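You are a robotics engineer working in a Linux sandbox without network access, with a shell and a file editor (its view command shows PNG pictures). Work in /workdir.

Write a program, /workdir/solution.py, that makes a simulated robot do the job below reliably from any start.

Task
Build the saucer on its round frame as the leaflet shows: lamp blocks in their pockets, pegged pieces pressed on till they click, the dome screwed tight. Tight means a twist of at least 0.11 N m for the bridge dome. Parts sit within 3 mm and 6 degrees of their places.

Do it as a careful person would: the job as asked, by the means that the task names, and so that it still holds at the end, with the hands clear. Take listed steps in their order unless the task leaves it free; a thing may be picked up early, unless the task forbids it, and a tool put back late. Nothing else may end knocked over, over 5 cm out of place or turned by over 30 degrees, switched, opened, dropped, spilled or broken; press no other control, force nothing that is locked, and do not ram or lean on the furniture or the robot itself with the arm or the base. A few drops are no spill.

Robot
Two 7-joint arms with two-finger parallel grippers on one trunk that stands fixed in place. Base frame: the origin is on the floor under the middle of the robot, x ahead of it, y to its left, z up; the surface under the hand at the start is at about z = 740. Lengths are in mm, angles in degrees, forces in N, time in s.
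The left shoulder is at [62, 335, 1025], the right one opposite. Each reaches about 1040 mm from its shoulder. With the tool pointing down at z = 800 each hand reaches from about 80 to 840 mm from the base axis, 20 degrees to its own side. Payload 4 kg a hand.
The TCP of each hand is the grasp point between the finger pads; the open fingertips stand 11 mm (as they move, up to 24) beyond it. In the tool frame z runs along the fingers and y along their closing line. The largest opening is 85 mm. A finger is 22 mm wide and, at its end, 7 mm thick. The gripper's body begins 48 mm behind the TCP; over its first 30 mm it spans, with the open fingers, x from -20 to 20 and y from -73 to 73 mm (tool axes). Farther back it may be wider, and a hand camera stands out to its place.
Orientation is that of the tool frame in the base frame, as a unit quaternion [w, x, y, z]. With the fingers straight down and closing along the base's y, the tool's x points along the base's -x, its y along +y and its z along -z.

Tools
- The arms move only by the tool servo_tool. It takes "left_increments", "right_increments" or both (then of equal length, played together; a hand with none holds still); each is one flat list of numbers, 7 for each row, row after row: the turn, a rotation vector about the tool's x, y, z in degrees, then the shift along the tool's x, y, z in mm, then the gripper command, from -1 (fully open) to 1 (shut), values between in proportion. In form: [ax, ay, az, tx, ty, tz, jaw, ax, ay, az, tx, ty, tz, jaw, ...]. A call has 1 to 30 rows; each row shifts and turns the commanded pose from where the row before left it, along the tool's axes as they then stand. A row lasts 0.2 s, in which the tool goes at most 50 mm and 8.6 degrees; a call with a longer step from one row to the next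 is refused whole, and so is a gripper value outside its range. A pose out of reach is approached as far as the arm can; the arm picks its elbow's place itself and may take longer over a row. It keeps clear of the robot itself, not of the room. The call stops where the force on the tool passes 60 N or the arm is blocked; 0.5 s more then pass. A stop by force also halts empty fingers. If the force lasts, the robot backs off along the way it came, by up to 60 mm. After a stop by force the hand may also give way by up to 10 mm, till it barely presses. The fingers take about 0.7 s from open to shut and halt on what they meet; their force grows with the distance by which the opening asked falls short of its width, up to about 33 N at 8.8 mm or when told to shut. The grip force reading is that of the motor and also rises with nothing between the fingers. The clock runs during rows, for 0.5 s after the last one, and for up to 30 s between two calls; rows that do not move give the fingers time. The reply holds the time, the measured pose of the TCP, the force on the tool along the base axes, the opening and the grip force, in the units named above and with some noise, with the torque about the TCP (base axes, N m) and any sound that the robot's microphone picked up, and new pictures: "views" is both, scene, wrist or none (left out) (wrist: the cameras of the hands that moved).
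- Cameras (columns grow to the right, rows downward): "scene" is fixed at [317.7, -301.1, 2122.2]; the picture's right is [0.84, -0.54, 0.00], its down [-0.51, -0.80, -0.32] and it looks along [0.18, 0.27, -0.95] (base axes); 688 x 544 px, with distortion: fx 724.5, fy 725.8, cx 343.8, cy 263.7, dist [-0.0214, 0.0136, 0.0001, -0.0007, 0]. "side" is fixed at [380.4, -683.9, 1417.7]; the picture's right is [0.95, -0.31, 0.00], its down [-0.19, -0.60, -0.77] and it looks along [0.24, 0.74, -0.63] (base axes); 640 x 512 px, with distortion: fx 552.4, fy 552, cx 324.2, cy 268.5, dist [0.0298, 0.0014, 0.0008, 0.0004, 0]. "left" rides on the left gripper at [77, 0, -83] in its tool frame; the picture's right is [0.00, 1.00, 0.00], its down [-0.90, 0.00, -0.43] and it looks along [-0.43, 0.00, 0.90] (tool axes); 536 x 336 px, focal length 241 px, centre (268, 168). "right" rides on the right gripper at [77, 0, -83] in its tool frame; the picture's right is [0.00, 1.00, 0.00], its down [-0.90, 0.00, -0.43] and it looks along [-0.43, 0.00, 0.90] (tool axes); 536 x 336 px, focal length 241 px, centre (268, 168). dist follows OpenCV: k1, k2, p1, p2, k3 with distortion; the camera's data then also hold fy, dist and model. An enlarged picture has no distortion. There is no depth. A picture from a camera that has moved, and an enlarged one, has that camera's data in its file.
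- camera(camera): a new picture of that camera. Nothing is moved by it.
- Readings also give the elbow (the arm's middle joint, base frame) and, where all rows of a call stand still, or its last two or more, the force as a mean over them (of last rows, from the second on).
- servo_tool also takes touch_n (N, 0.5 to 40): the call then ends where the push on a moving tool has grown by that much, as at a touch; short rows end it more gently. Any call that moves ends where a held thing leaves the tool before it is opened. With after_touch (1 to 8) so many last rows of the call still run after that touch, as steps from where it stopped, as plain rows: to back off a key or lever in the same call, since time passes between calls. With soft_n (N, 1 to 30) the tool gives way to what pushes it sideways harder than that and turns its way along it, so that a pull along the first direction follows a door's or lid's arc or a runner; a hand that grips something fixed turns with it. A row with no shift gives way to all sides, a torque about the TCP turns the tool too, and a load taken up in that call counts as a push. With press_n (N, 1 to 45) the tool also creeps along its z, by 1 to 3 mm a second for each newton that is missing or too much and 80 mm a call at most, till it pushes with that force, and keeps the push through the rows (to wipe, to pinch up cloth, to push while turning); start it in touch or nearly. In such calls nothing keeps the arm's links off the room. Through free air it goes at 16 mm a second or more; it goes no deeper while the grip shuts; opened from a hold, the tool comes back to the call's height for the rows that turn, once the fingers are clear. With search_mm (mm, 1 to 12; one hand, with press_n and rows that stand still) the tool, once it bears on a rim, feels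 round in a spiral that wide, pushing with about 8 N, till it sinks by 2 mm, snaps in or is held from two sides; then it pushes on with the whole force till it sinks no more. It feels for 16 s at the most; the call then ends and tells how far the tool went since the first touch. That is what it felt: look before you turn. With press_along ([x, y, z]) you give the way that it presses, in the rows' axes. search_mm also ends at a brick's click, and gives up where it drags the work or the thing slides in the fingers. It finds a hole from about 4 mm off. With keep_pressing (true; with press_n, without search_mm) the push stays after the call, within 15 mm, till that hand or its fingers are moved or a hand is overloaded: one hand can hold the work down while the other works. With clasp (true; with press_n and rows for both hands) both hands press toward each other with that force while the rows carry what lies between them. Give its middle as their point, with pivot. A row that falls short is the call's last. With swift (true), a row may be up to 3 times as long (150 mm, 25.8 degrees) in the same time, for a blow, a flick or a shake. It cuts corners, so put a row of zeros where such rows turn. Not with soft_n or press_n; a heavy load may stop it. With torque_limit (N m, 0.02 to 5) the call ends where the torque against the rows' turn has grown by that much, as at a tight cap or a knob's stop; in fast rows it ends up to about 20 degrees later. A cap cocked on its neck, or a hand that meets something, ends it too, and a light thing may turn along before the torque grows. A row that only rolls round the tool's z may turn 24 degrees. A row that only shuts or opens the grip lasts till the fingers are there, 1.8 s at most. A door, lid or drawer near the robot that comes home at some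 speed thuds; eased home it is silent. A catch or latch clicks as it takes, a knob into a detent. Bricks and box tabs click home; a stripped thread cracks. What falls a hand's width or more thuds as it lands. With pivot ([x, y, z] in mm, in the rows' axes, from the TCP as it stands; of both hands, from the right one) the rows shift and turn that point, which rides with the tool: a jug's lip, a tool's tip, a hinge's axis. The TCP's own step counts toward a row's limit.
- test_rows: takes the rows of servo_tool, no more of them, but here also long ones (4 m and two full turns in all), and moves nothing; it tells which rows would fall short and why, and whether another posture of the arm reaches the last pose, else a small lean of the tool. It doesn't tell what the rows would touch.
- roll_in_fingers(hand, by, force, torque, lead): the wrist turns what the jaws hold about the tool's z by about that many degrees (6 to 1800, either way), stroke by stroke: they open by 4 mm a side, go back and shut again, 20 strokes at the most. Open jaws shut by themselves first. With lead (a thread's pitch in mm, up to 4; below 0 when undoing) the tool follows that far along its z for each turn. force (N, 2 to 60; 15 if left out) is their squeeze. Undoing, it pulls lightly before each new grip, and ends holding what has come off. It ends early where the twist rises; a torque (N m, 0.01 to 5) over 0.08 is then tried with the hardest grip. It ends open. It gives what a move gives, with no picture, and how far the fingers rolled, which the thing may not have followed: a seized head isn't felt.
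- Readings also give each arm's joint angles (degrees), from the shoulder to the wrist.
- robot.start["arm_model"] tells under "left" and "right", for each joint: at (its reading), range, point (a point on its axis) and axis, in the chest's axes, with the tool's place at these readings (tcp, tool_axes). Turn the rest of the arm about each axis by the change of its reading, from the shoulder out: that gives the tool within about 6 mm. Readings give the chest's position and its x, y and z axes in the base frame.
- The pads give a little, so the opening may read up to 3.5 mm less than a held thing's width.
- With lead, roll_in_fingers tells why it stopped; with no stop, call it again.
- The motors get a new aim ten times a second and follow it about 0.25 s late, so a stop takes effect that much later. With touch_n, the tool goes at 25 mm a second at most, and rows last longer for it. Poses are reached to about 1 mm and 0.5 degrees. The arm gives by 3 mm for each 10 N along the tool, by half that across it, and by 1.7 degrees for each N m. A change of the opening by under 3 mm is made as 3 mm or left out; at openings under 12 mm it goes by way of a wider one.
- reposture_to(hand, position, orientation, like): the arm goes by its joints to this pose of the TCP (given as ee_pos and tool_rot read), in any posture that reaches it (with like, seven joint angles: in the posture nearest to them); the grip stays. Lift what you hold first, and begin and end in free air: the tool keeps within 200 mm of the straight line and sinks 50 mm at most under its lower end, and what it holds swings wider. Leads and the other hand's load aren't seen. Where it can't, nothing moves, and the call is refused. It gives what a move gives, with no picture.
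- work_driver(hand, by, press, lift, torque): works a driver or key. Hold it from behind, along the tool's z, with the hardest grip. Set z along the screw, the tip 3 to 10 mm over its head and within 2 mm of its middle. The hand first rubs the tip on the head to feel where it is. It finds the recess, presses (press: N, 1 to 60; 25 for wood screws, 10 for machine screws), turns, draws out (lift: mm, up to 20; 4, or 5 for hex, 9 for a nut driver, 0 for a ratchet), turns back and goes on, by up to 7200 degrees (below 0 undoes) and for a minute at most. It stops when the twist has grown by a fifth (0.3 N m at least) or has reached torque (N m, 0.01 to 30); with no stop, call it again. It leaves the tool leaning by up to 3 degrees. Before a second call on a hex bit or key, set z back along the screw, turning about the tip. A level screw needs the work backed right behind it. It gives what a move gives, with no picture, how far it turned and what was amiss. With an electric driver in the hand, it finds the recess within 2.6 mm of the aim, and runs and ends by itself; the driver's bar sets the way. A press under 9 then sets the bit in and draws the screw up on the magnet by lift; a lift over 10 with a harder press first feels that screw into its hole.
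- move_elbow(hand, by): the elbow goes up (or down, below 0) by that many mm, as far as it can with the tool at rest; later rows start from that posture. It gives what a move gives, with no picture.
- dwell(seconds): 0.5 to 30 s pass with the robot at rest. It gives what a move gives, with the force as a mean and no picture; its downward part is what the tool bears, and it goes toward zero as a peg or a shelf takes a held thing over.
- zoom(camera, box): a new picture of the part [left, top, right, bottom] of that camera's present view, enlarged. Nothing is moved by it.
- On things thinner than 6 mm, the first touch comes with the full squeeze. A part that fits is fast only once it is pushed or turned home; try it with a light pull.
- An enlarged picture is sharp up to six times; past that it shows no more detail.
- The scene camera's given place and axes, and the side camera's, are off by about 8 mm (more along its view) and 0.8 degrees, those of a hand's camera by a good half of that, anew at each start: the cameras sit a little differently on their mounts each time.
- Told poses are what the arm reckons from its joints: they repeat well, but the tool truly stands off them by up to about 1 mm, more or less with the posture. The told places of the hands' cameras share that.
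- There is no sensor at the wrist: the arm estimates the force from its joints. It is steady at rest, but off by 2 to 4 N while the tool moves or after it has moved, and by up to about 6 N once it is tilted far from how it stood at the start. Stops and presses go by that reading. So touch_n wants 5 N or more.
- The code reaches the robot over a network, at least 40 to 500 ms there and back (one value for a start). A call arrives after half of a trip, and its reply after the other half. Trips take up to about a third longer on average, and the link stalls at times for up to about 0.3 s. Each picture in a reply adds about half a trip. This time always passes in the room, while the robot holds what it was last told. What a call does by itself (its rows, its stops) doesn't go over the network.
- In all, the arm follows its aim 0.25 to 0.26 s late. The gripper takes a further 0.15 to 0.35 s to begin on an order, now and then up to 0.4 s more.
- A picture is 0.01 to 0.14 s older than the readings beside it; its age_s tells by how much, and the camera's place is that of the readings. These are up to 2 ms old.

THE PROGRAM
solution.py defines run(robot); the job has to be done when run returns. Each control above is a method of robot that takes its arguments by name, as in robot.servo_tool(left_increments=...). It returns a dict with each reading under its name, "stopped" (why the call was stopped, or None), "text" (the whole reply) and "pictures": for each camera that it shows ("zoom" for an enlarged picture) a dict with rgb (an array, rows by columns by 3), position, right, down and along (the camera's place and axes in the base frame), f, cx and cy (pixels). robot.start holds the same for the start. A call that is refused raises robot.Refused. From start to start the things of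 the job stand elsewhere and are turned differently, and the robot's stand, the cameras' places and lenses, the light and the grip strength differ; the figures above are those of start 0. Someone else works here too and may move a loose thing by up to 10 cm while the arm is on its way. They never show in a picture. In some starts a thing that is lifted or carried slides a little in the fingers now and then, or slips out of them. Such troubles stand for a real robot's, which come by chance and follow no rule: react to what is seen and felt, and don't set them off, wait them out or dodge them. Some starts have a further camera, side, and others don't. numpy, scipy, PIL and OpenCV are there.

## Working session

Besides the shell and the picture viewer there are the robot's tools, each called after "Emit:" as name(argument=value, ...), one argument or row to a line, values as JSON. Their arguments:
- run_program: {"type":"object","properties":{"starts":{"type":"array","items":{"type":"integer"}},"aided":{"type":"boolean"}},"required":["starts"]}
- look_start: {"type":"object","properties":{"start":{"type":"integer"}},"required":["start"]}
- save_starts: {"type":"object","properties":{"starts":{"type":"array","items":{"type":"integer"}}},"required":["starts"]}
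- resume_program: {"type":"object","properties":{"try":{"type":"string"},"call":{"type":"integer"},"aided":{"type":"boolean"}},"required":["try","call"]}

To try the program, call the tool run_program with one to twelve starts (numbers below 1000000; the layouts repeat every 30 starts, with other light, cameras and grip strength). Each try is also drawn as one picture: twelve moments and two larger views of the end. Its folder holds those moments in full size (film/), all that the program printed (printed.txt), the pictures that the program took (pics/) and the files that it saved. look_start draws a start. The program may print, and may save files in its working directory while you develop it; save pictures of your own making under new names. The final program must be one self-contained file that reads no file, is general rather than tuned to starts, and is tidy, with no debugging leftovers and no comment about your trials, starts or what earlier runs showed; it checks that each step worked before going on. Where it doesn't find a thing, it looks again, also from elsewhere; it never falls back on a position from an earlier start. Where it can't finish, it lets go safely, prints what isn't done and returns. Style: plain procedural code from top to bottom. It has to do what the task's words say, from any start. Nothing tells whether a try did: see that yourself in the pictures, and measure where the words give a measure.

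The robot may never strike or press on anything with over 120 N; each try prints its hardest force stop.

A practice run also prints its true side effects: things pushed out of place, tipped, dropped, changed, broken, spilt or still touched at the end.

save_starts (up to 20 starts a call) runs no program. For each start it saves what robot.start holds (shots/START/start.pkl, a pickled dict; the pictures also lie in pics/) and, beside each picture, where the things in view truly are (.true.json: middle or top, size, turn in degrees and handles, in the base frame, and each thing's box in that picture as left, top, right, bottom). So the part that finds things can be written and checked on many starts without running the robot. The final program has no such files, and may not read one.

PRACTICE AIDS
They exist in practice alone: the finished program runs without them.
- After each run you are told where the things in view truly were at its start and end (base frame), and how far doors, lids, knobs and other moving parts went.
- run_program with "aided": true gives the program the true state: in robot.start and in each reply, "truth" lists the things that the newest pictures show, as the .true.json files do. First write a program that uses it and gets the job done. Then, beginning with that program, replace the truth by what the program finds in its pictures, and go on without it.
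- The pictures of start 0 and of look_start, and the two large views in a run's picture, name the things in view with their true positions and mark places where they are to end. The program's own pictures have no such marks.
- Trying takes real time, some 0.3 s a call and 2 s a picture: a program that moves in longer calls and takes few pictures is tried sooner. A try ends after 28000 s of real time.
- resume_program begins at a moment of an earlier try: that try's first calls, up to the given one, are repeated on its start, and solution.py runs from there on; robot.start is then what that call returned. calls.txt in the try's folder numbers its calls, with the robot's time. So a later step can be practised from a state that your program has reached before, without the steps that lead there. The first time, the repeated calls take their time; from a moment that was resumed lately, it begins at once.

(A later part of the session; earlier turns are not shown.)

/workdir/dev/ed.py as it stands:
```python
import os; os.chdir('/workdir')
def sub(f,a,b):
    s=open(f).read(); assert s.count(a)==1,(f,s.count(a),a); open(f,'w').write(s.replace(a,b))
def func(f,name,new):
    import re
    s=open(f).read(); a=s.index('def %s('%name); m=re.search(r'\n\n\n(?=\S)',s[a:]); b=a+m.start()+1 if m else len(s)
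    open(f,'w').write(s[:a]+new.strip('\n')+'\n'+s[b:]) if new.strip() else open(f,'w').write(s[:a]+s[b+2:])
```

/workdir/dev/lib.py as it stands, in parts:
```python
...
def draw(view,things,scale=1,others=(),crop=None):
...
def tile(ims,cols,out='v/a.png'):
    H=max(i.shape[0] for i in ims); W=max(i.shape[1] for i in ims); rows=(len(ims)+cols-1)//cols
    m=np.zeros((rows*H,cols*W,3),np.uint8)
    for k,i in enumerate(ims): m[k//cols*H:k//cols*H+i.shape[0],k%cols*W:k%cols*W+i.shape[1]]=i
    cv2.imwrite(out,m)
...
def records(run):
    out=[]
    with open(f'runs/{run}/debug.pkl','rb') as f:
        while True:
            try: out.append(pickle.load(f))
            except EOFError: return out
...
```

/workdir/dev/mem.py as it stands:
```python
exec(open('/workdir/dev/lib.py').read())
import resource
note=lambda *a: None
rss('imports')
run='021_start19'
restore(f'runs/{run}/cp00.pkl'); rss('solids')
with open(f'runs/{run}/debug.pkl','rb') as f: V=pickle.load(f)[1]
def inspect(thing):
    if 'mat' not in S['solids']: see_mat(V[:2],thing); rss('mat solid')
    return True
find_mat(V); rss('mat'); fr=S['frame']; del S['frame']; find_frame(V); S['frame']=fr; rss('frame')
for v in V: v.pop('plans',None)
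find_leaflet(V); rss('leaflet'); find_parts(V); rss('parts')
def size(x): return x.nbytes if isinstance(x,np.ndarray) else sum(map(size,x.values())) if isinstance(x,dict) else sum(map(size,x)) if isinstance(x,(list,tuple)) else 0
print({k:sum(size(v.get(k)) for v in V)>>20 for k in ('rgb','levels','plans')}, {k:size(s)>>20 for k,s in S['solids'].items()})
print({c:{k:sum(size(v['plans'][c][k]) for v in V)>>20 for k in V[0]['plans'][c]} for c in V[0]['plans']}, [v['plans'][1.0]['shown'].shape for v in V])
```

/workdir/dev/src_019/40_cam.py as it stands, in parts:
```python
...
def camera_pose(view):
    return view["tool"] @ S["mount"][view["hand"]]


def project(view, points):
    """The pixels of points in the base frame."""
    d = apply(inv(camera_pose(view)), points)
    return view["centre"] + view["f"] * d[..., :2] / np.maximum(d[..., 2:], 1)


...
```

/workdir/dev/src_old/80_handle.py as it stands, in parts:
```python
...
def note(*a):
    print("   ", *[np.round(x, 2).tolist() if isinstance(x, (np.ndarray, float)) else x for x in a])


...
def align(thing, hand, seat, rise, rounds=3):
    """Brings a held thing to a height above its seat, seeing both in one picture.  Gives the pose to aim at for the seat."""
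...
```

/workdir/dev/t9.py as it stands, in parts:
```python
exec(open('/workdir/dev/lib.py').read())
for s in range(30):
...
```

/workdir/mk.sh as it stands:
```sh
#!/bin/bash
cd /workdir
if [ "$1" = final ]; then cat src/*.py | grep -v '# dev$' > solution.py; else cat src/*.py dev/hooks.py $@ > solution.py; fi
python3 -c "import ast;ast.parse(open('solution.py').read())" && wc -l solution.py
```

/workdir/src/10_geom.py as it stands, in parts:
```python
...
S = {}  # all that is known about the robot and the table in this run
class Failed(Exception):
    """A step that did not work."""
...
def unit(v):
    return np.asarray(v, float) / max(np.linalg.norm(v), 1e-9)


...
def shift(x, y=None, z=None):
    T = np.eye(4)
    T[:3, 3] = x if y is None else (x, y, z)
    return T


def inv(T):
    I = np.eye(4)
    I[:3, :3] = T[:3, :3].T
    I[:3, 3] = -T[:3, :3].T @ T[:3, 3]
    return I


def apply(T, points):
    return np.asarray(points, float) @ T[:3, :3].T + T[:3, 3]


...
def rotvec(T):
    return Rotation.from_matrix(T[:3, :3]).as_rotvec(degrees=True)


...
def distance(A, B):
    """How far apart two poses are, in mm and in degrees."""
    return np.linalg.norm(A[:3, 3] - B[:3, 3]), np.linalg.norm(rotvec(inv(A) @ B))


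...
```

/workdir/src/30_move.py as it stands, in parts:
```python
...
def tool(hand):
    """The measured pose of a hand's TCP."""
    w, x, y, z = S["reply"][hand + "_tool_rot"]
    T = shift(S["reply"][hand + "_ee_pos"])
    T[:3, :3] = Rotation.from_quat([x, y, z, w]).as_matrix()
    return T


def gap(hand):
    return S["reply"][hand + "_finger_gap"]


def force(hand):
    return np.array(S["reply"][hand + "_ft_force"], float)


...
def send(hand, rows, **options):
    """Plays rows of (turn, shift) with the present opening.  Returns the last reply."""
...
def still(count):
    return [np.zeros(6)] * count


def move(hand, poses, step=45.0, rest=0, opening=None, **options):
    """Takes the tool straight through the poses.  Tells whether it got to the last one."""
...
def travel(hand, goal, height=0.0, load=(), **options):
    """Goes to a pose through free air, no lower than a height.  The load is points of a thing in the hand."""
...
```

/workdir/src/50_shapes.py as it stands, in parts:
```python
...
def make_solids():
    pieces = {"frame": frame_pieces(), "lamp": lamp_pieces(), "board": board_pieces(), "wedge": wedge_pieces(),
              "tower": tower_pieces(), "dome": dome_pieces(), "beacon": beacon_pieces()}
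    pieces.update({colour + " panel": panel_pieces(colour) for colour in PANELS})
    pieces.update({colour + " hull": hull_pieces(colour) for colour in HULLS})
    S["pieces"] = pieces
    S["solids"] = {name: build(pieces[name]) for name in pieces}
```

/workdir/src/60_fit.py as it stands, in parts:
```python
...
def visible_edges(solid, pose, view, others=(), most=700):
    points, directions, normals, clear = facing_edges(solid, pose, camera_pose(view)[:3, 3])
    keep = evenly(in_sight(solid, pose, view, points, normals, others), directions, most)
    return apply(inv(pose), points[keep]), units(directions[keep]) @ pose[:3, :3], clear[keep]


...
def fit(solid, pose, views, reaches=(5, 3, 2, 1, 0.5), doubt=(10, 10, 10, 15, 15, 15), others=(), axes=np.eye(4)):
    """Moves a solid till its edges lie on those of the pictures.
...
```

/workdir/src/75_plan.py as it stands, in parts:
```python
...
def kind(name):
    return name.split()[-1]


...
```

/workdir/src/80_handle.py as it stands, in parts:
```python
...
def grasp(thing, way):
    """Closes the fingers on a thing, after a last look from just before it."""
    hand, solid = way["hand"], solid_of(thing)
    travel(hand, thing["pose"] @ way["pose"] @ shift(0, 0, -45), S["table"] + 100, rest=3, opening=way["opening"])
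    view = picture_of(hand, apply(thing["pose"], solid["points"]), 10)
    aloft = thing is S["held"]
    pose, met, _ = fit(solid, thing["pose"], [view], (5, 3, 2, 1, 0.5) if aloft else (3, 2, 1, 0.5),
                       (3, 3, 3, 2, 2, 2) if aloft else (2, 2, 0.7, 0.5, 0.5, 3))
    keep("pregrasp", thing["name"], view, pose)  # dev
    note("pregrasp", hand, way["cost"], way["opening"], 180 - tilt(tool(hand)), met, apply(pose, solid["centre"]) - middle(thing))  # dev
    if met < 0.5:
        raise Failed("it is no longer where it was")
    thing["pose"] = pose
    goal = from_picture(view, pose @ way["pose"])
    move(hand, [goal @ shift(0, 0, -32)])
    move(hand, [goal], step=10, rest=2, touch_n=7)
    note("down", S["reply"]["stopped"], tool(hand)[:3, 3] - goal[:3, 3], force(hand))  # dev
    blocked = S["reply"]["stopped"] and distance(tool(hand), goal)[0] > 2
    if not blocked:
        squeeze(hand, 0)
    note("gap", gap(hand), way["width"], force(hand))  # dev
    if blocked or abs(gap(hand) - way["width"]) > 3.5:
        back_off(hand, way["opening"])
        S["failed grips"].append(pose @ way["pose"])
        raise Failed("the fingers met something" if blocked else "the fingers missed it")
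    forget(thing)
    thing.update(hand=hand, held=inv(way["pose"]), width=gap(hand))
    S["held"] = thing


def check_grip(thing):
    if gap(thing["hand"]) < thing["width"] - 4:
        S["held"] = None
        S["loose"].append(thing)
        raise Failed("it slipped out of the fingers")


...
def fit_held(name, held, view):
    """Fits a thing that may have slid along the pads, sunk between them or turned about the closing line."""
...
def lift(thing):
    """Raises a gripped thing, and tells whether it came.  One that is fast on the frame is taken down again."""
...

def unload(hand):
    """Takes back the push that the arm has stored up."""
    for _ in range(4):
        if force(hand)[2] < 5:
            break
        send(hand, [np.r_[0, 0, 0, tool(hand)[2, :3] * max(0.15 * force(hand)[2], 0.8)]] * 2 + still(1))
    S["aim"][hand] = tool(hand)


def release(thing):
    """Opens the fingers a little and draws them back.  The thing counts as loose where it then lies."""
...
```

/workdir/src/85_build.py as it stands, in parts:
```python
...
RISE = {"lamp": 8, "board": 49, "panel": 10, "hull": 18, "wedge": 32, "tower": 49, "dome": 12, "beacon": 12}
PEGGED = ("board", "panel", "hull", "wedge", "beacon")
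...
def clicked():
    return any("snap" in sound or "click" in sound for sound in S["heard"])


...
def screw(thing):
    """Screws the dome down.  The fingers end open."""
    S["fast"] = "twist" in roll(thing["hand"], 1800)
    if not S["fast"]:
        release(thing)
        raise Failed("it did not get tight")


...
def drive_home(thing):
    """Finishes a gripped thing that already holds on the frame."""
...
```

```bash
cd /workdir && cat > /tmp/e2.py <<'E'
exec(open('/workdir/dev/ed.py').read())
func('src/60_fit.py','best_fit','''
def looks_alike(solid, A, B, views):
    """Whether two poses differ in little but their distance from the cameras."""
    a, b = apply(A, solid["centre"]), apply(B, solid["centre"])
    sights = [unit(a - camera_pose(view)[:3, 3]) for view in views]
    return np.linalg.norm(np.cross(b - a, sights), axis=1).max() < 1.2 and distance(A, B)[1] < 4


def best_fit(solid, starts, views, *arguments, **options):
    """Fits from the first start.  Unless that is very good, a different and clearly better fit replaces it."""
    first = fit(solid, starts[0], views, *arguments, **options)
    others = [fit(solid, start, views, *arguments, **options) for start in starts[1:] if first[1] < 0.85]
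    better = [other for other in others if other[1] > first[1] + 0.08 and not looks_alike(solid, first[0], other[0], views)]
    return max([first] + better, key=lambda result: result[1])
''')
E
python3 /tmp/e2.py; OMP_NUM_THREADS=1 python3 dev/mem.py 2>&1 | tail -12; cat dev/replay_held.py
```

```text
imports peak 80 now 80 cpu 0
solids peak 132 now 121 cpu 1
mat peak 191 now 155 cpu 2
frame peak 191 now 159 cpu 3
leaflet peak 191 now 164 cpu 4
mat solid peak 213 now 213 cpu 20
parts peak 245 now 201 cpu 21
{'rgb': 6, 'levels': 30, 'plans': 42} {'frame': 7, 'lamp': 0, 'board': 0, 'wedge': 0, 'tower': 0, 'dome': 0, 'beacon': 0, 'yellow panel': 0, 'blue panel': 0, 'red panel': 0, 'black panel': 0, 'orange panel': 0, 'green panel': 0, 'teal hull': 0, 'white hull': 0, 'purple hull': 0, 'mat': 3}
{2.0: {'corner': 0, 'tints': 4, 'shown': 0, 'field': 3}, 1.0: {'corner': 0, 'tints': 19, 'shown': 1, 'field': 12}} [(291, 465), (288, 455), (291, 465), (288, 455), (288, 545), (285, 530), (294, 466), (293, 463), (294, 466), (293, 463), (287, 538), (287, 538)]
exec(open('lib.py').read())
make_solids()
want=sys.argv[2]
t0=time.time(); n=0
for run in sorted(glob.glob('runs/%s_start*'%sys.argv[1])):
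    RR=records(run[5:]); line=[]
    for i,r in enumerate(RR):
        if r[0]=='lifted' and want in r[1]:
            name=r[1]; solid=S['solids'][name]; v=r[2]; T=v['tool']; S['mount']=r[-1]['mount']
            if RR[i-1][0]=='pregrasp':
                pre=RR[i-1]; held=inv(T)@shift(0,0,30)@pre[3]; line.append('|')
                if np.linalg.norm(held[:3,3]-r[3][:3,3])>15: held=r[3]
            pose,met=fit_held(name,held,v); n+=1
            d=apply(inv(T)@pose,solid['centre'])-apply(held,solid['centre']); a=rotvec(inv(T)@pose@inv(held))
            big=np.linalg.norm(d)>1.5 or np.linalg.norm(a)>2.5
            if big or met<0.6 or want=='beacon': line.append('%.2f'%met+(' <%s %d %s %.1f>'%(name,i,d.round(1),a[1]) if big else ''))
            held=inv(T)@pose
    print(run[5:],' '.join(line).replace('| | ','').replace('| | ',''))
print((time.time()-t0)/n)
```

```bash
cd /workdir/dev && OMP_NUM_THREADS=1 python3 replay_held.py 021 lamp 2>&1 | cut -c1-420; OMP_NUM_THREADS=1 python3 replay_held.py 021 wedge 2>&1 | cut -c1-300
```

```text
021_start13 
021_start14 | 0.45 0.47 | 0.58 0.58 0.60 0.51 0.56 | 0.57 |
021_start16 
021_start17 | 0.38 0.40 0.54 0.41 0.39
021_start18 | 0.39 0.45 0.56 0.52 0.52 0.44 0.45 | 0.57 0.58
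021_start19 | 0.55 0.59 0.59 0.60 | 0.50 |
021_start21 | 0.54 0.58 | 0.58
021_start24 | 0.45 0.51 0.55 | 0.54 0.53 | 0.95 <lamp 86 [-1.2  0.  -0.1] 5.2> | |
021_start25 | 0.55 0.44 0.47 | 0.56 0.56 | 0.55 <lamp 68 [ 8.4  0.1 -1.1] 27.1> | 0.59 0.42 | 0.45 0.48 |
021_start27 0.57 0.55 | 0.50 | |
021_start28 | 0.45 0.46 0.56 0.56 | 0.51 0.52 |
021_start29 | 0.54 0.55 | 0.53 0.47 0.52 <lamp 78 [0.3 0.2 1.6] 8.7> | 0.55 0.49 0.50 | 0.57 0.58
0.2924626341489988
021_start13 
021_start14 
021_start16 
021_start17 
021_start18 | 0.69 <wedge 230 [-0.7 -0.2 -2.2] -0.5> 0.75 <wedge 232 [-0.3  0.3  3.4] -0.0>
021_start19 |
021_start21 |
021_start24 |
021_start25 | 0.72 <wedge 199 [0.2 0.1 2.3] 0.3>
021_start27 | 0.78 <wedge 219 [ 0.2 -0.  -0.2] 2.5> 0.75 <wedge 220 [ 1.4 -0.2 -1.2] -0.9>
021_start28 |
021_start29 | 0.74 <wedge 209 [-0.1  0.   0.4] 2.6>
0.3235841714418851
```

```bash
cd /workdir && cat > dev/t10.py <<'E'
exec(open('/workdir/dev/lib.py').read())
make_solids(); solid=S['solids']['lamp']; ims=[]
for run in sys.argv[1:]:
    RR=records(run); n=0
    for i,r in enumerate(RR):
        if r[0]=='lifted' and r[1]=='lamp':
            v=r[2]; T=v['tool']; S['mount']=r[-1]['mount']
            if RR[i-1][0]=='pregrasp':
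                pre=RR[i-1]; held=inv(T)@shift(0,0,30)@pre[3]
                if np.linalg.norm(held[:3,3]-r[3][:3,3])>15: held=r[3]
            pose,met=fit_held('lamp',held,v); held=inv(T)@pose
            if met<0.5 and n<4:
                n+=1
                sc=9/(v['f']/130)
                a=draw(v,[(solid,pose)],sc,crop=(250,300)); 
                c=project(v,apply(pose,visible_edges(solid,pose,v,most=5000)[0]))*sc; c=(c.min(0)+c.max(0))/2
                b=cv2.getRectSubPix(cv2.resize(v['rgb'][:,:,::-1],None,fx=sc,fy=sc,interpolation=cv2.INTER_CUBIC),(250,300),(float(int(c[0])),float(int(c[1]))))
                cv2.putText(a,'%s %d %.2f'%(run[9:],i,met),(4,14),0,.5,(0,255,0)); ims+=[a,b]
tile(ims[:18],6)
E
OMP_NUM_THREADS=1 python3 dev/t10.py 021_start17 021_start18 021_start14
```

```text
(no output)
```

View /workdir/v/a.png

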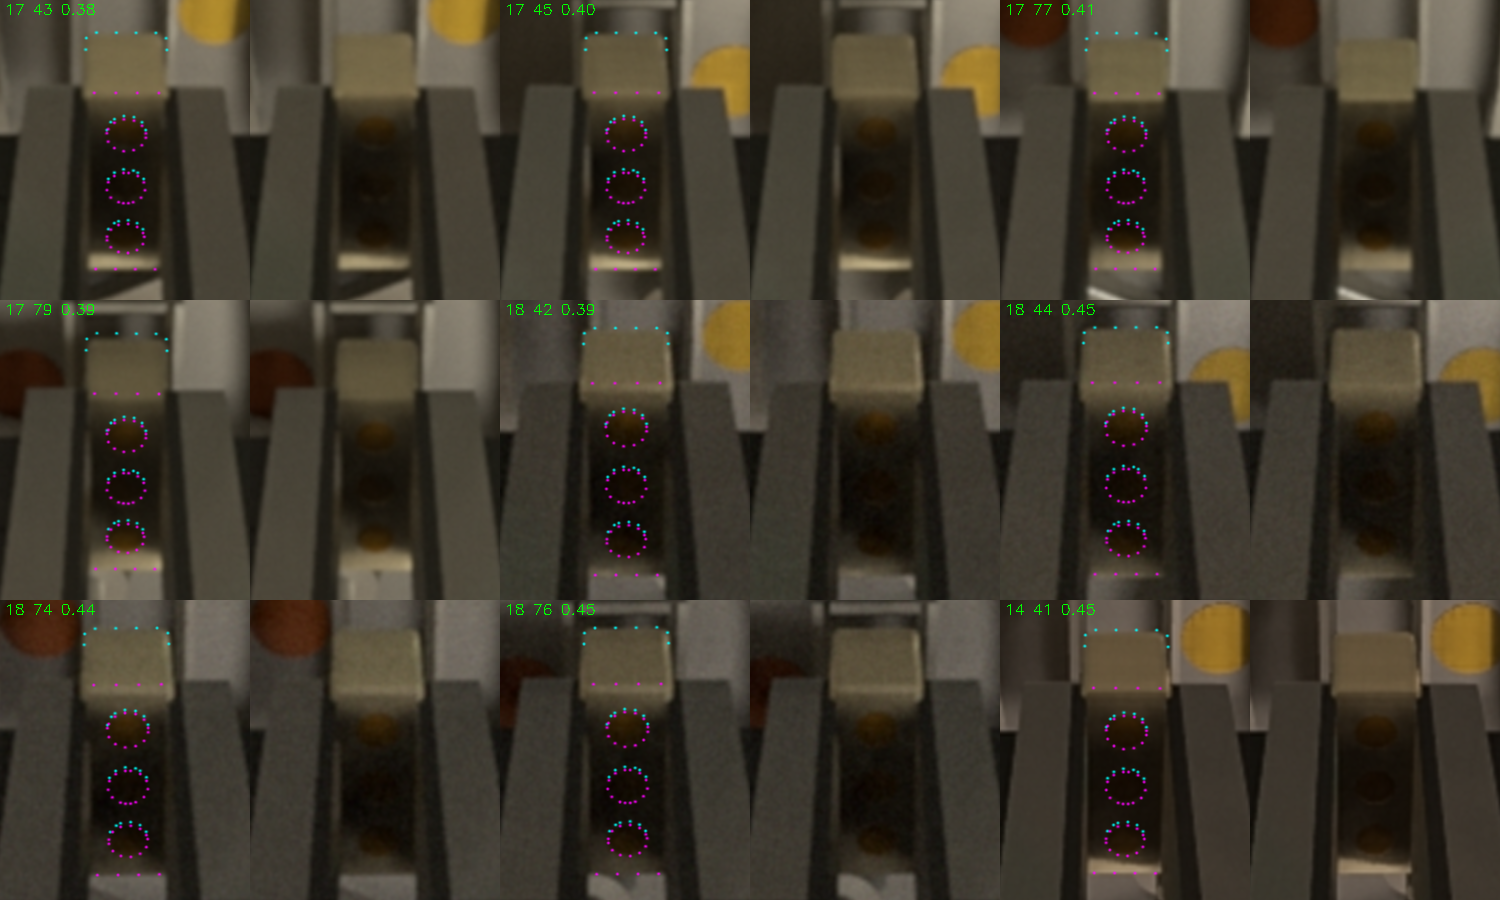

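```bash
cd /workdir && cat > /tmp/e3.py <<'E'
exec(open('/workdir/dev/ed.py').read())
func('src/80_handle.py','unload','''
def unload(hand):
    """Takes back the push that the arm has stored up."""
    for _ in range(4):
        push = force(hand) * (np.abs(force(hand)) > 5)
        if not push.any():
            break
        send(hand, [np.r_[0, 0, 0, push * [0.1, 0.1, 0.15] @ tool(hand)[:3, :3]]] * 2 + still(1))
    S["aim"][hand] = tool(hand)
''')
sub('src/80_handle.py','''    travel(hand, thing["pose"] @ way["pose"] @ shift(0, 0, -45), S["table"] + 100, rest=3, opening=way["opening"])
''','''    before = thing["pose"] @ way["pose"] @ shift(0, 0, -45)
    travel(hand, before, S["table"] + 100, rest=3, opening=way["opening"])
    if distance(tool(hand), before)[0] > 10:
        S["failed grips"].append(thing["pose"] @ way["pose"])
        raise Failed("the hand did not get there")
''')
E
python3 /tmp/e3.py; cat > dev/x_press.py <<'E'
def press(hand, newtons, low=None):
    along=(-tool(hand)[2, :3]).tolist()
    if low is not None:
        for n in (10,16,22,28):
            send(hand, still(7), press_n=n, press_along=along, keep_pressing=True)
            note('direct',n,tool(hand)[:3,3]-low[:3,3],force(hand),S['heard'],S['reply']['stopped'],S['reply']['time'])
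            if clicked(): break
        send(hand, still(5), press_n=28, press_along=along)
        note('direct last',tool(hand)[:3,3]-low[:3,3],force(hand),S['heard'])
        unload(hand)
        if clicked(): return
    send(hand, still(5), press_n=newtons, search_mm=1.5, press_along=along)
    note("press", [l for l in S["reply"]["text"].splitlines() if "went" in l or "heard" in l], force(hand), gap(hand), S["reply"]["time"])
    unload(hand)
def insert(thing, seat):
    name, hand = thing["name"], thing["hand"]
    for _ in range(3):
        goal = align(thing, seat)
        low = shift(tool(hand)[:3, 3] - S["aim"][hand][:3, 3]) @ goal
        S["heard"].clear()
        if kind(name) in ('panel','hull','wedge','beacon'):
            ok=move(hand, [shift(0, 0, 8) @ goal], step=2, rest=2, touch_n=6)
            note('stop8',ok,tool(hand)[:3, 3] - low[:3, 3], rotvec(tool(hand)@inv(low)), force(hand))
            if ok:
                goal=shift(*(low[:2,3]-tool(hand)[:2,3]),0)@goal
                move(hand, [shift(0, 0, 8) @ goal], step=2, rest=2)
                note('corrected',tool(hand)[:3, 3] - low[:3, 3], force(hand))
        move(hand, [shift(0, 0, -1.5) @ goal], step=2, rest=2, touch_n=6)
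        note("touch", S["reply"]["stopped"] is not None, tool(hand)[:3, 3] - low[:3, 3], force(hand), S["heard"], S["reply"]["time"])
        check_grip(thing)
        above, pegged = tool(hand)[2, 3] - low[2, 3], kind(name) in PEGGED
        if not clicked() if pegged else above > (6.5 if name == "dome" else 2.5):
            press(hand, 28 if pegged else 10, low if pegged and above<7.5 else None)
        note("end", tool(hand)[:3, 3] - low[:3, 3], force(hand))
        miss = distance(tool(hand), low)[0]
        if name == "dome" and miss < 7:
            return screw(thing)
        S["fast"] = pegged and clicked()
        if S["fast"] or not pegged and miss < 2.5:
            return
        thing["pose"] = tool(hand) @ thing["held"]
        if not lift(thing):
            return drive_home(thing)
        move(hand, [shift(0, 0, RISE[kind(name)]) @ goal], step=8, rest=3)
    raise Failed("it would not go home")
E
./mk.sh dev/x_press.py
```

```text
2276 solution.py
```

Emit:
run_program(
  starts=[14,17,13,16,0,2,4,5],
)

```text
start 14: the program ran to its end; ended at 1961 s after 965 calls; force stops 0; side effects: none; picture: runs/022_start14/film.png
truly, at the start (base frame, mm): window lamp block middle [491.0, 339.0, 756.0], turned 141.0 degrees; window lamp block middle [433.0, 331.0, 756.0], turned -168.0 degrees; window lamp block middle [469.0, 42.0, 756.0], turned 140.0 degrees; window lamp block middle [430.0, 57.0, 756.0], turned 63.0 degrees; window lamp block middle [411.0, -43.0, 744.0], turned -131.0 degrees; window lamp block middle [417.0, -14.0, 746.0], turned 67.0 degrees; bridge tower middle [630.0, -386.0, 768.0], turned 176.0 degrees; red hatch deck panel middle [588.0, 224.0, 757.0], turned -126.0 degrees; yellow hatch deck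 panel middle [456.0, 432.0, 757.0], turned -142.0 degrees; blue hatch deck panel middle [756.0, 361.0, 756.0], turned 40.0 degrees; green hatch deck panel middle [615.0, 407.0, 757.0], turned 163.0 degrees; orange hatch deck panel middle [778.0, 203.0, 748.0], turned -165.0 degrees; black hatch deck panel middle [439.0, 242.0, 757.0], turned -117.0 degrees; purple band hull piece middle [687.0, -205.0, 764.0], turned -155.0 degrees; white band hull piece middle [483.0, -189.0, 764.0], turned -98.0 degrees; teal band hull piece middle [587.0, -205.0, 764.0], turned -22.0 degrees
truly, at the end (base frame, mm): window lamp block middle [540.0, 54.0, 759.0], turned -118.0 degrees; window lamp block middle [696.0, -50.0, 759.0], turned -130.0 degrees; window lamp block middle [614.0, 104.0, 759.0], turned -173.0 degrees; window lamp block middle [614.0, -84.0, 759.0], turned -6.0 degrees; window lamp block middle [541.0, -34.0, 759.0], turned 118.0 degrees; window lamp block middle [695.0, 70.0, 759.0], turned 130.0 degrees; bridge tower middle [624.0, 10.0, 776.0], turned 176.0 degrees; red hatch deck panel middle [695.0, 72.0, 765.0], turned -90.0 degrees; yellow hatch deck panel middle [613.0, 98.0, 765.0], turned -90.0 degrees; blue hatch deck panel middle [545.0, 58.0, 766.0], turned -90.0 degrees; green hatch deck panel middle [545.0, -39.0, 766.0], turned -90.0 degrees; orange hatch deck panel middle [613.0, -78.0, 766.0], turned -90.0 degrees; black hatch deck panel middle [695.0, -52.0, 765.0], turned -90.0 degrees; purple band hull piece middle [638.0, 48.0, 772.0], turned -90.0 degrees; white band hull piece middle [580.0, 10.0, 773.0], turned -90.0 degrees; teal band hull piece middle [639.0, -28.0, 772.0], turned -90.0 degrees
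lamp: it is no longer where it was
yellow panel: it can't be made out in the fingers
yellow panel: it can't be made out in the fingers
yellow panel: it can't be made out in the fingers
black panel: it can't be made out in the fingers
orange panel: it can't be made out in the fingers
The saucer is built.

start 17: the program ran to its end; ended at 1920 s after 786 calls; force stops 0; side effects: none; picture: runs/022_start17/film.png
truly, at the start (base frame, mm): window lamp block middle [279.0, 82.0, 756.0], turned 90.0 degrees; window lamp block middle [314.0, -102.0, 756.0], turned 89.0 degrees; window lamp block middle [330.0, -147.0, 756.0], turned -88.0 degrees; window lamp block middle [294.0, 45.0, 756.0], turned -55.0 degrees; window lamp block middle [285.0, -209.0, 756.0], turned 45.0 degrees; window lamp block middle [271.0, -271.0, 752.0], turned -158.0 degrees; bridge tower middle [495.0, -390.0, 768.0], turned -90.0 degrees; red hatch deck panel middle [438.0, 174.0, 757.0], turned -126.0 degrees; yellow hatch deck panel middle [328.0, 320.0, 757.0], turned -8.0 degrees; blue hatch deck panel middle [626.0, 301.0, 754.0], turned 0.0 degrees; green hatch deck panel middle [436.0, 318.0, 757.0], turned 64.0 degrees; orange hatch deck panel middle [571.0, 158.0, 757.0], turned 157.0 degrees; black hatch deck panel middle [340.0, 170.0, 757.0], turned -53.0 degrees; purple band hull piece middle [591.0, -282.0, 764.0], turned 156.0 degrees; white band hull piece middle [340.0, -255.0, 764.0], turned 87.0 degrees; teal band hull piece middle [471.0, -270.0, 764.0], turned -32.0 degrees
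truly, at the end (base frame, mm): window lamp block middle [462.0, -135.0, 759.0], turned 174.0 degrees; window lamp block middle [463.0, 52.0, 759.0], turned 6.0 degrees; window lamp block middle [545.0, 19.0, 759.0], turned -50.0 degrees; window lamp block middle [390.0, 4.0, 759.0], turned 62.0 degrees; window lamp block middle [545.0, -102.0, 759.0], turned 50.0 degrees; window lamp block middle [390.0, -85.0, 759.0], turned 118.0 degrees; bridge tower middle [472.0, -41.0, 776.0], turned -90.0 degrees; red hatch deck panel middle [544.0, 20.0, 766.0], turned -90.0 degrees; yellow hatch deck panel middle [462.0, 47.0, 766.0], turned -90.0 degrees; blue hatch deck panel middle [394.0, 8.0, 765.0], turned -90.0 degrees; green hatch deck panel middle [394.0, -89.0, 766.0], turned -90.0 degrees; orange hatch deck panel middle [462.0, -129.0, 766.0], turned -90.0 degrees; black hatch deck panel middle [543.0, -103.0, 765.0], turned -90.0 degrees; purple band hull piece middle [488.0, -3.0, 772.0], turned -90.0 degrees; white band hull piece middle [429.0, -41.0, 772.0], turned -90.0 degrees; teal band hull piece middle [488.0, -80.0, 772.0], turned -90.0 degrees
lamp: it has slid too far in the fingers
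black panel: it would not go home
purple hull: it has slid too far in the fingers
The saucer is built.

start 13: the program ran to its end; ended at 1652 s after 856 calls; force stops 0; side effects: none; picture: runs/022_start13/film.png
truly, at the start (base frame, mm): window lamp block middle [530.0, -47.0, 756.0], turned -101.0 degrees; window lamp block middle [523.0, -12.0, 756.0], turned 28.0 degrees; window lamp block middle [487.0, -100.0, 756.0], turned -68.0 degrees; window lamp block middle [469.0, -8.0, 744.0], turned -103.0 degrees; window lamp block middle [534.0, -170.0, 756.0], turned -177.0 degrees; window lamp block middle [493.0, -166.0, 756.0], turned 154.0 degrees; bridge tower middle [659.0, -282.0, 768.0], turned -11.0 degrees; red hatch deck panel middle [638.0, 224.0, 757.0], turned -126.0 degrees; yellow hatch deck panel middle [535.0, 363.0, 757.0], turned 178.0 degrees; blue hatch deck panel middle [810.0, 355.0, 755.0], turned -37.0 degrees; green hatch deck panel middle [636.0, 368.0, 757.0], turned 64.0 degrees; orange hatch deck panel middle [731.0, 221.0, 757.0], turned 8.0 degrees; black hatch deck panel middle [540.0, 220.0, 757.0], turned -53.0 degrees; purple band hull piece middle [854.0, -298.0, 754.0], turned 31.0 degrees; white band hull piece middle [493.0, -273.0, 764.0], turned 116.0 degrees; teal band hull piece middle [671.0, -192.0, 764.0], turned 84.0 degrees
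truly, at the end (base frame, mm): window lamp block middle [590.0, 55.0, 759.0], turned -118.0 degrees; window lamp block middle [663.0, 104.0, 759.0], turned 6.0 degrees; window lamp block middle [663.0, -84.0, 759.0], turned -6.0 degrees; window lamp block middle [589.0, -34.0, 759.0], turned 118.0 degrees; window lamp block middle [745.0, -51.0, 759.0], turned -130.0 degrees; window lamp block middle [745.0, 70.0, 759.0], turned 130.0 degrees; bridge tower middle [750.0, -322.0, 768.0], turned -11.0 degrees; red hatch deck panel middle [744.0, 72.0, 766.0], turned -90.0 degrees; yellow hatch deck panel middle [662.0, 99.0, 766.0], turned -90.0 degrees; blue hatch deck panel middle [594.0, 59.0, 766.0], turned -90.0 degrees; green hatch deck panel middle [594.0, -38.0, 765.0], turned -90.0 degrees; orange hatch deck panel middle [662.0, -78.0, 766.0], turned -90.0 degrees; black hatch deck panel middle [743.0, -51.0, 766.0], turned -90.0 degrees; purple band hull piece middle [854.0, -298.0, 754.0], turned 31.0 degrees; white band hull piece middle [629.0, 11.0, 772.0], turned -90.0 degrees; teal band hull piece middle [688.0, -28.0, 772.0], turned -90.0 degrees
blue panel: it has slid too far in the fingers
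red panel: it can't be made out in the fingers
orange panel: it does not sit right
purple hull: no way to grip it was found
purple hull: no way to grip it was found
purple hull: no way to grip it was found
purple hull: no way to grip it was found
purple hull: no way to grip it was found
purple hull: no way to grip it was found
purple hull: no way to grip it was found
purple hull: no way to grip it was found
purple hull: no way to grip it was found
purple hull: no way to grip it was found
purple hull: no way to grip it was found
purple hull: no way to grip it was found
purple hull: no way to grip it was found
purple hull: no way to grip it was found
purple hull: no way to grip it was found
purple hull: no way to grip it was found
Not done: purple hull, wedge, tower, dome, beacon

start 16: the program ran to its end; ended at 2311 s after 1004 calls; force stops 0; side effects: none; picture: runs/022_start16/film.png
truly, at the start (base frame, mm): window lamp block middle [430.0, 206.0, 756.0], turned -1.0 degrees; window lamp block middle [454.0, 15.0, 756.0], turned -142.0 degrees; window lamp block middle [435.0, -117.0, 756.0], turned -31.0 degrees; window lamp block middle [431.0, -167.0, 756.0], turned -32.0 degrees; window lamp block middle [419.0, -224.0, 746.0], turned 109.0 degrees; window lamp block middle [459.0, -71.0, 756.0], turned 66.0 degrees; bridge tower middle [649.0, -466.0, 768.0], turned -28.0 degrees; red hatch deck panel middle [588.0, 124.0, 757.0], turned -126.0 degrees; yellow hatch deck panel middle [443.0, 299.0, 757.0], turned 28.0 degrees; blue hatch deck panel middle [777.0, 263.0, 754.0], turned -20.0 degrees; green hatch deck panel middle [586.0, 268.0, 757.0], turned 64.0 degrees; orange hatch deck panel middle [681.0, 120.0, 757.0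], turned 8.0 degrees; black hatch deck panel middle [490.0, 120.0, 757.0], turned -53.0 degrees; purple band hull piece middle [717.0, -318.0, 764.0], turned 92.0 degrees; white band hull piece middle [489.0, -305.0, 764.0], turned 87.0 degrees; teal band hull piece middle [587.0, -305.0, 764.0], turned -22.0 degrees
truly, at the end (base frame, mm): window lamp block middle [583.0, -16.0, 759.0], turned 83.0 degrees; window lamp block middle [444.0, -87.0, 759.0], turned -29.0 degrees; window lamp block middle [518.0, 85.0, 759.0], turned -17.0 degrees; window lamp block middle [533.0, -89.0, 759.0], turned 27.0 degrees; window lamp block middle [396.0, -13.0, 759.0], turned -85.0 degrees; window lamp block middle [431.0, 69.0, 759.0], turned 39.0 degrees; bridge tower middle [490.0, -4.0, 776.0], turned 6.0 degrees; red hatch deck panel middle [516.0, 86.0, 766.0], turned -57.0 degrees; yellow hatch deck panel middle [433.0, 63.0, 765.0], turned -57.0 degrees; blue hatch deck panel middle [397.0, -7.0, 765.0], turned -57.0 degrees; green hatch deck panel middle [450.0, -89.0, 765.0], turned -57.0 degrees; orange hatch deck panel middle [529.0, -85.0, 765.0], turned -57.0 degrees; black hatch deck panel middle [583.0, -18.0, 765.0], turned -57.0 degrees; purple band hull piece middle [482.0, 36.0, 772.0], turned -57.0 degrees; white band hull piece middle [453.0, -28.0, 772.0], turned -57.0 degrees; teal band hull piece middle [523.0, -29.0, 772.0], turned -57.0 degrees
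lamp: it has slid too far in the fingers
yellow panel: it can't be made out in the fingers
blue panel: it has slid too far in the fingers
orange panel: it has slid too far in the fingers
green panel: it can't be made out in the fingers
dome: it did not get tight
dome: the frame is no longer where it was
dome: it did not get tight
The saucer is built.

start 0: the program ran to its end; ended at 1978 s after 944 calls; force stops 0; side effects: none; picture: runs/022_start0/film.png
truly, at the start (base frame, mm): window lamp block middle [469.0, 439.0, 744.0], turned 80.0 degrees; window lamp block middle [466.0, -70.0, 744.0], turned 56.0 degrees; window lamp block middle [459.0, 154.0, 744.0], turned 37.0 degrees; window lamp block middle [498.0, 73.0, 756.0], turned -156.0 degrees; window lamp block middle [483.0, -9.0, 756.0], turned -59.0 degrees; window lamp block middle [517.0, 159.0, 756.0], turned -134.0 degrees; bridge tower middle [688.0, -330.0, 768.0], turned 158.0 degrees; red hatch deck panel middle [638.0, 274.0, 757.0], turned -126.0 degrees; yellow hatch deck panel middle [535.0, 413.0, 757.0], turned 178.0 degrees; blue hatch deck panel middle [790.0, 458.0, 757.0], turned 88.0 degrees; green hatch deck panel middle [642.0, 480.0, 757.0], turned 106.0 degrees; orange hatch deck panel middle [731.0, 270.0, 757.0], turned 8.0 degrees; black hatch deck panel middle [502.0, 271.0, 757.0], turned 73.0 degrees; purple band hull piece middle [774.0, -177.0, 764.0], turned 90.0 degrees; white band hull piece middle [539.0, -155.0, 764.0], turned 87.0 degrees; teal band hull piece middle [637.0, -155.0, 764.0], turned -22.0 degrees
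truly, at the end (base frame, mm): window lamp block middle [746.0, -3.0, 759.0], turned -130.0 degrees; window lamp block middle [591.0, 14.0, 759.0], turned 118.0 degrees; window lamp block middle [664.0, -35.0, 759.0], turned 174.0 degrees; window lamp block middle [665.0, 152.0, 759.0], turned -174.0 degrees; window lamp block middle [747.0, 119.0, 759.0], turned -50.0 degrees; window lamp block middle [592.0, 103.0, 759.0], turned -118.0 degrees; bridge tower middle [675.0, 59.0, 776.0], turned -142.0 degrees; red hatch deck panel middle [746.0, 120.0, 766.0], turned -90.0 degrees; yellow hatch deck panel middle [664.0, 147.0, 766.0], turned -90.0 degrees; blue hatch deck panel middle [596.0, 107.0, 766.0], turned -90.0 degrees; green hatch deck panel middle [596.0, 10.0, 765.0], turned -90.0 degrees; orange hatch deck panel middle [664.0, -30.0, 766.0], turned -90.0 degrees; black hatch deck panel middle [745.0, -3.0, 765.0], turned -90.0 degrees; purple band hull piece middle [690.0, 97.0, 772.0], turned -90.0 degrees; white band hull piece middle [631.0, 59.0, 772.0], turned -90.0 degrees; teal band hull piece middle [689.0, 20.0, 772.0], turned -90.0 degrees
yellow panel: it can't be made out in the fingers
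orange panel: it is no longer where it was
green panel: it has slid too far in the fingers
tower: it has slid too far in the fingers
tower: it has slid too far in the fingers
The saucer is built.

start 2: the program ran to its end; ended at 1866 s after 919 calls; force stops 0; side effects: none; picture: runs/022_start2/film.png
truly, at the start (base frame, mm): window lamp block middle [397.0, 69.0, 756.0], turned -179.0 degrees; window lamp block middle [369.0, -33.0, 746.0], turned -88.0 degrees; window lamp block middle [361.0, -159.0, 752.0], turned 18.0 degrees; window lamp block middle [367.0, -216.0, 744.0], turned -76.0 degrees; window lamp block middle [382.0, -105.0, 756.0], turned 43.0 degrees; window lamp block middle [360.0, 111.0, 752.0], turned -137.0 degrees; bridge tower middle [445.0, -381.0, 764.0], turned 99.0 degrees; red hatch deck panel middle [538.0, 274.0, 757.0], turned -126.0 degrees; yellow hatch deck panel middle [435.0, 413.0, 757.0], turned 178.0 degrees; blue hatch deck panel middle [703.0, 459.0, 756.0], turned -97.0 degrees; green hatch deck panel middle [553.0, 431.0, 757.0], turned 104.0 degrees; orange hatch deck panel middle [631.0, 270.0, 757.0], turned 8.0 degrees; black hatch deck panel middle [440.0, 270.0, 757.0], turned -53.0 degrees; purple band hull piece middle [669.0, -169.0, 764.0], turned -103.0 degrees; white band hull piece middle [439.0, -155.0, 764.0], turned 87.0 degrees; teal band hull piece middle [537.0, -155.0, 764.0], turned -22.0 degrees
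truly, at the end (base frame, mm): window lamp block middle [563.0, 153.0, 759.0], turned -173.0 degrees; window lamp block middle [648.0, 0.0, 759.0], turned 51.0 degrees; window lamp block middle [567.0, -35.0, 759.0], turned 175.0 degrees; window lamp block middle [646.0, 121.0, 759.0], turned 131.0 degrees; window lamp block middle [491.0, 102.0, 759.0], turned 64.0 degrees; window lamp block middle [492.0, 14.0, 759.0], turned 118.0 degrees; bridge tower middle [575.0, 59.0, 776.0], turned -170.0 degrees; red hatch deck panel middle [645.0, 122.0, 765.0], turned -89.0 degrees; yellow hatch deck panel middle [563.0, 147.0, 765.0], turned -89.0 degrees; blue hatch deck panel middle [495.0, 106.0, 765.0], turned -89.0 degrees; green hatch deck panel middle [497.0, 9.0, 765.0], turned -89.0 degrees; orange hatch deck panel middle [565.0, -29.0, 765.0], turned -89.0 degrees; black hatch deck panel middle [646.0, -1.0, 766.0], turned -89.0 degrees; purple band hull piece middle [589.0, 98.0, 772.0], turned -89.0 degrees; white band hull piece middle [531.0, 59.0, 772.0], turned -89.0 degrees; teal band hull piece middle [590.0, 21.0, 772.0], turned -89.0 degrees
lamp: it is no longer where it was
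lamp: it has slid too far in the fingers
lamp: the hand did not get there
lamp: it has slid too far in the fingers
dome: it did not get tight
dome: it did not get tight
The saucer is built.

start 4: the program ran to its end; ended at 1479 s after 725 calls; force stops 0; side effects: none; picture: runs/022_start4/film.png
truly, at the start (base frame, mm): window lamp block middle [455.0, 89.0, 756.0], turned -89.0 degrees; window lamp block middle [419.0, -57.0, 744.0], turned 104.0 degrees; window lamp block middle [456.0, 31.0, 756.0], turned 0.0 degrees; window lamp block middle [457.0, -101.0, 756.0], turned -89.0 degrees; window lamp block middle [508.0, -221.0, 756.0], turned 47.0 degrees; window lamp block middle [488.0, -161.0, 756.0], turned 55.0 degrees; bridge tower middle [657.0, -400.0, 768.0], turned -127.0 degrees; red hatch deck panel middle [588.0, 224.0, 757.0], turned -126.0 degrees; yellow hatch deck panel middle [485.0, 363.0, 757.0], turned 178.0 degrees; blue hatch deck panel middle [684.0, 357.0, 757.0], turned 115.0 degrees; green hatch deck panel middle [586.0, 368.0, 757.0], turned 64.0 degrees; orange hatch deck panel middle [734.0, 188.0, 757.0], turned -94.0 degrees; black hatch deck panel middle [490.0, 220.0, 757.0], turned -53.0 degrees; purple band hull piece middle [710.0, -215.0, 764.0], turned -101.0 degrees; white band hull piece middle [416.0, -207.0, 761.0], turned -82.0 degrees; teal band hull piece middle [587.0, -205.0, 764.0], turned -22.0 degrees
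truly, at the end (base frame, mm): window lamp block middle [695.0, 71.0, 759.0], turned -50.0 degrees; window lamp block middle [613.0, -83.0, 759.0], turned -6.0 degrees; window lamp block middle [540.0, -34.0, 759.0], turned -62.0 degrees; window lamp block middle [695.0, -50.0, 759.0], turned 50.0 degrees; window lamp block middle [613.0, 104.0, 759.0], turned 6.0 degrees; window lamp block middle [540.0, 55.0, 759.0], turned 62.0 degrees; bridge tower middle [623.0, 11.0, 776.0], turned -127.0 degrees; red hatch deck panel middle [694.0, 72.0, 766.0], turned -90.0 degrees; yellow hatch deck panel middle [612.0, 98.0, 765.0], turned -90.0 degrees; blue hatch deck panel middle [544.0, 58.0, 765.0], turned -90.0 degrees; green hatch deck panel middle [544.0, -39.0, 766.0], turned -90.0 degrees; orange hatch deck panel middle [612.0, -78.0, 765.0], turned -90.0 degrees; black hatch deck panel middle [694.0, -51.0, 765.0], turned -90.0 degrees; purple band hull piece middle [638.0, 49.0, 772.0], turned -90.0 degrees; white band hull piece middle [579.0, 10.0, 772.0], turned -90.0 degrees; teal band hull piece middle [638.0, -28.0, 772.0], turned -90.0 degrees
lamp: it has slid too far in the fingers
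The saucer is built.

start 5: the program ran to its end; ended at 1508 s after 715 calls; force stops 0; side effects: none; picture: runs/022_start5/film.png
truly, at the start (base frame, mm): window lamp block middle [391.0, -42.0, 756.0], turned 8.0 degrees; window lamp block middle [371.0, -102.0, 753.0], turned -23.0 degrees; window lamp block middle [364.0, 70.0, 744.0], turned -18.0 degrees; window lamp block middle [412.0, 128.0, 756.0], turned 63.0 degrees; window lamp block middle [406.0, -3.0, 756.0], turned 0.0 degrees; window lamp block middle [366.0, 4.0, 744.0], turned 85.0 degrees; bridge tower middle [425.0, -320.0, 768.0], turned -179.0 degrees; red hatch deck panel middle [538.0, 274.0, 757.0], turned -126.0 degrees; yellow hatch deck panel middle [435.0, 413.0, 757.0], turned 178.0 degrees; blue hatch deck panel middle [665.0, 418.0, 757.0], turned -39.0 degrees; green hatch deck panel middle [536.0, 418.0, 757.0], turned 64.0 degrees; orange hatch deck panel middle [688.0, 284.0, 757.0], turned -65.0 degrees; black hatch deck panel middle [440.0, 270.0, 757.0], turned -53.0 degrees; purple band hull piece middle [676.0, -140.0, 764.0], turned 119.0 degrees; white band hull piece middle [439.0, -155.0, 764.0], turned 87.0 degrees; teal band hull piece middle [537.0, -155.0, 764.0], turned -22.0 degrees
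truly, at the end (base frame, mm): window lamp block middle [644.0, 120.0, 759.0], turned -51.0 degrees; window lamp block middle [644.0, 0.0, 759.0], turned 50.0 degrees; window lamp block middle [489.0, 16.0, 759.0], turned 118.0 degrees; window lamp block middle [489.0, 105.0, 759.0], turned 62.0 degrees; window lamp block middle [562.0, 153.0, 759.0], turned 6.0 degrees; window lamp block middle [562.0, -34.0, 759.0], turned 174.0 degrees; bridge tower middle [572.0, 59.0, 776.0], turned -179.0 degrees; red hatch deck panel middle [643.0, 122.0, 766.0], turned -90.0 degrees; yellow hatch deck panel middle [562.0, 148.0, 766.0], turned -90.0 degrees; blue hatch deck panel middle [493.0, 109.0, 765.0], turned -90.0 degrees; green hatch deck panel middle [493.0, 11.0, 766.0], turned -90.0 degrees; orange hatch deck panel middle [561.0, -28.0, 766.0], turned -90.0 degrees; black hatch deck panel middle [643.0, -2.0, 765.0], turned -90.0 degrees; purple band hull piece middle [587.0, 98.0, 772.0], turned -90.0 degrees; white band hull piece middle [529.0, 60.0, 772.0], turned -90.0 degrees; teal band hull piece middle [587.0, 22.0, 772.0], turned -90.0 degrees
The saucer is built.
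```

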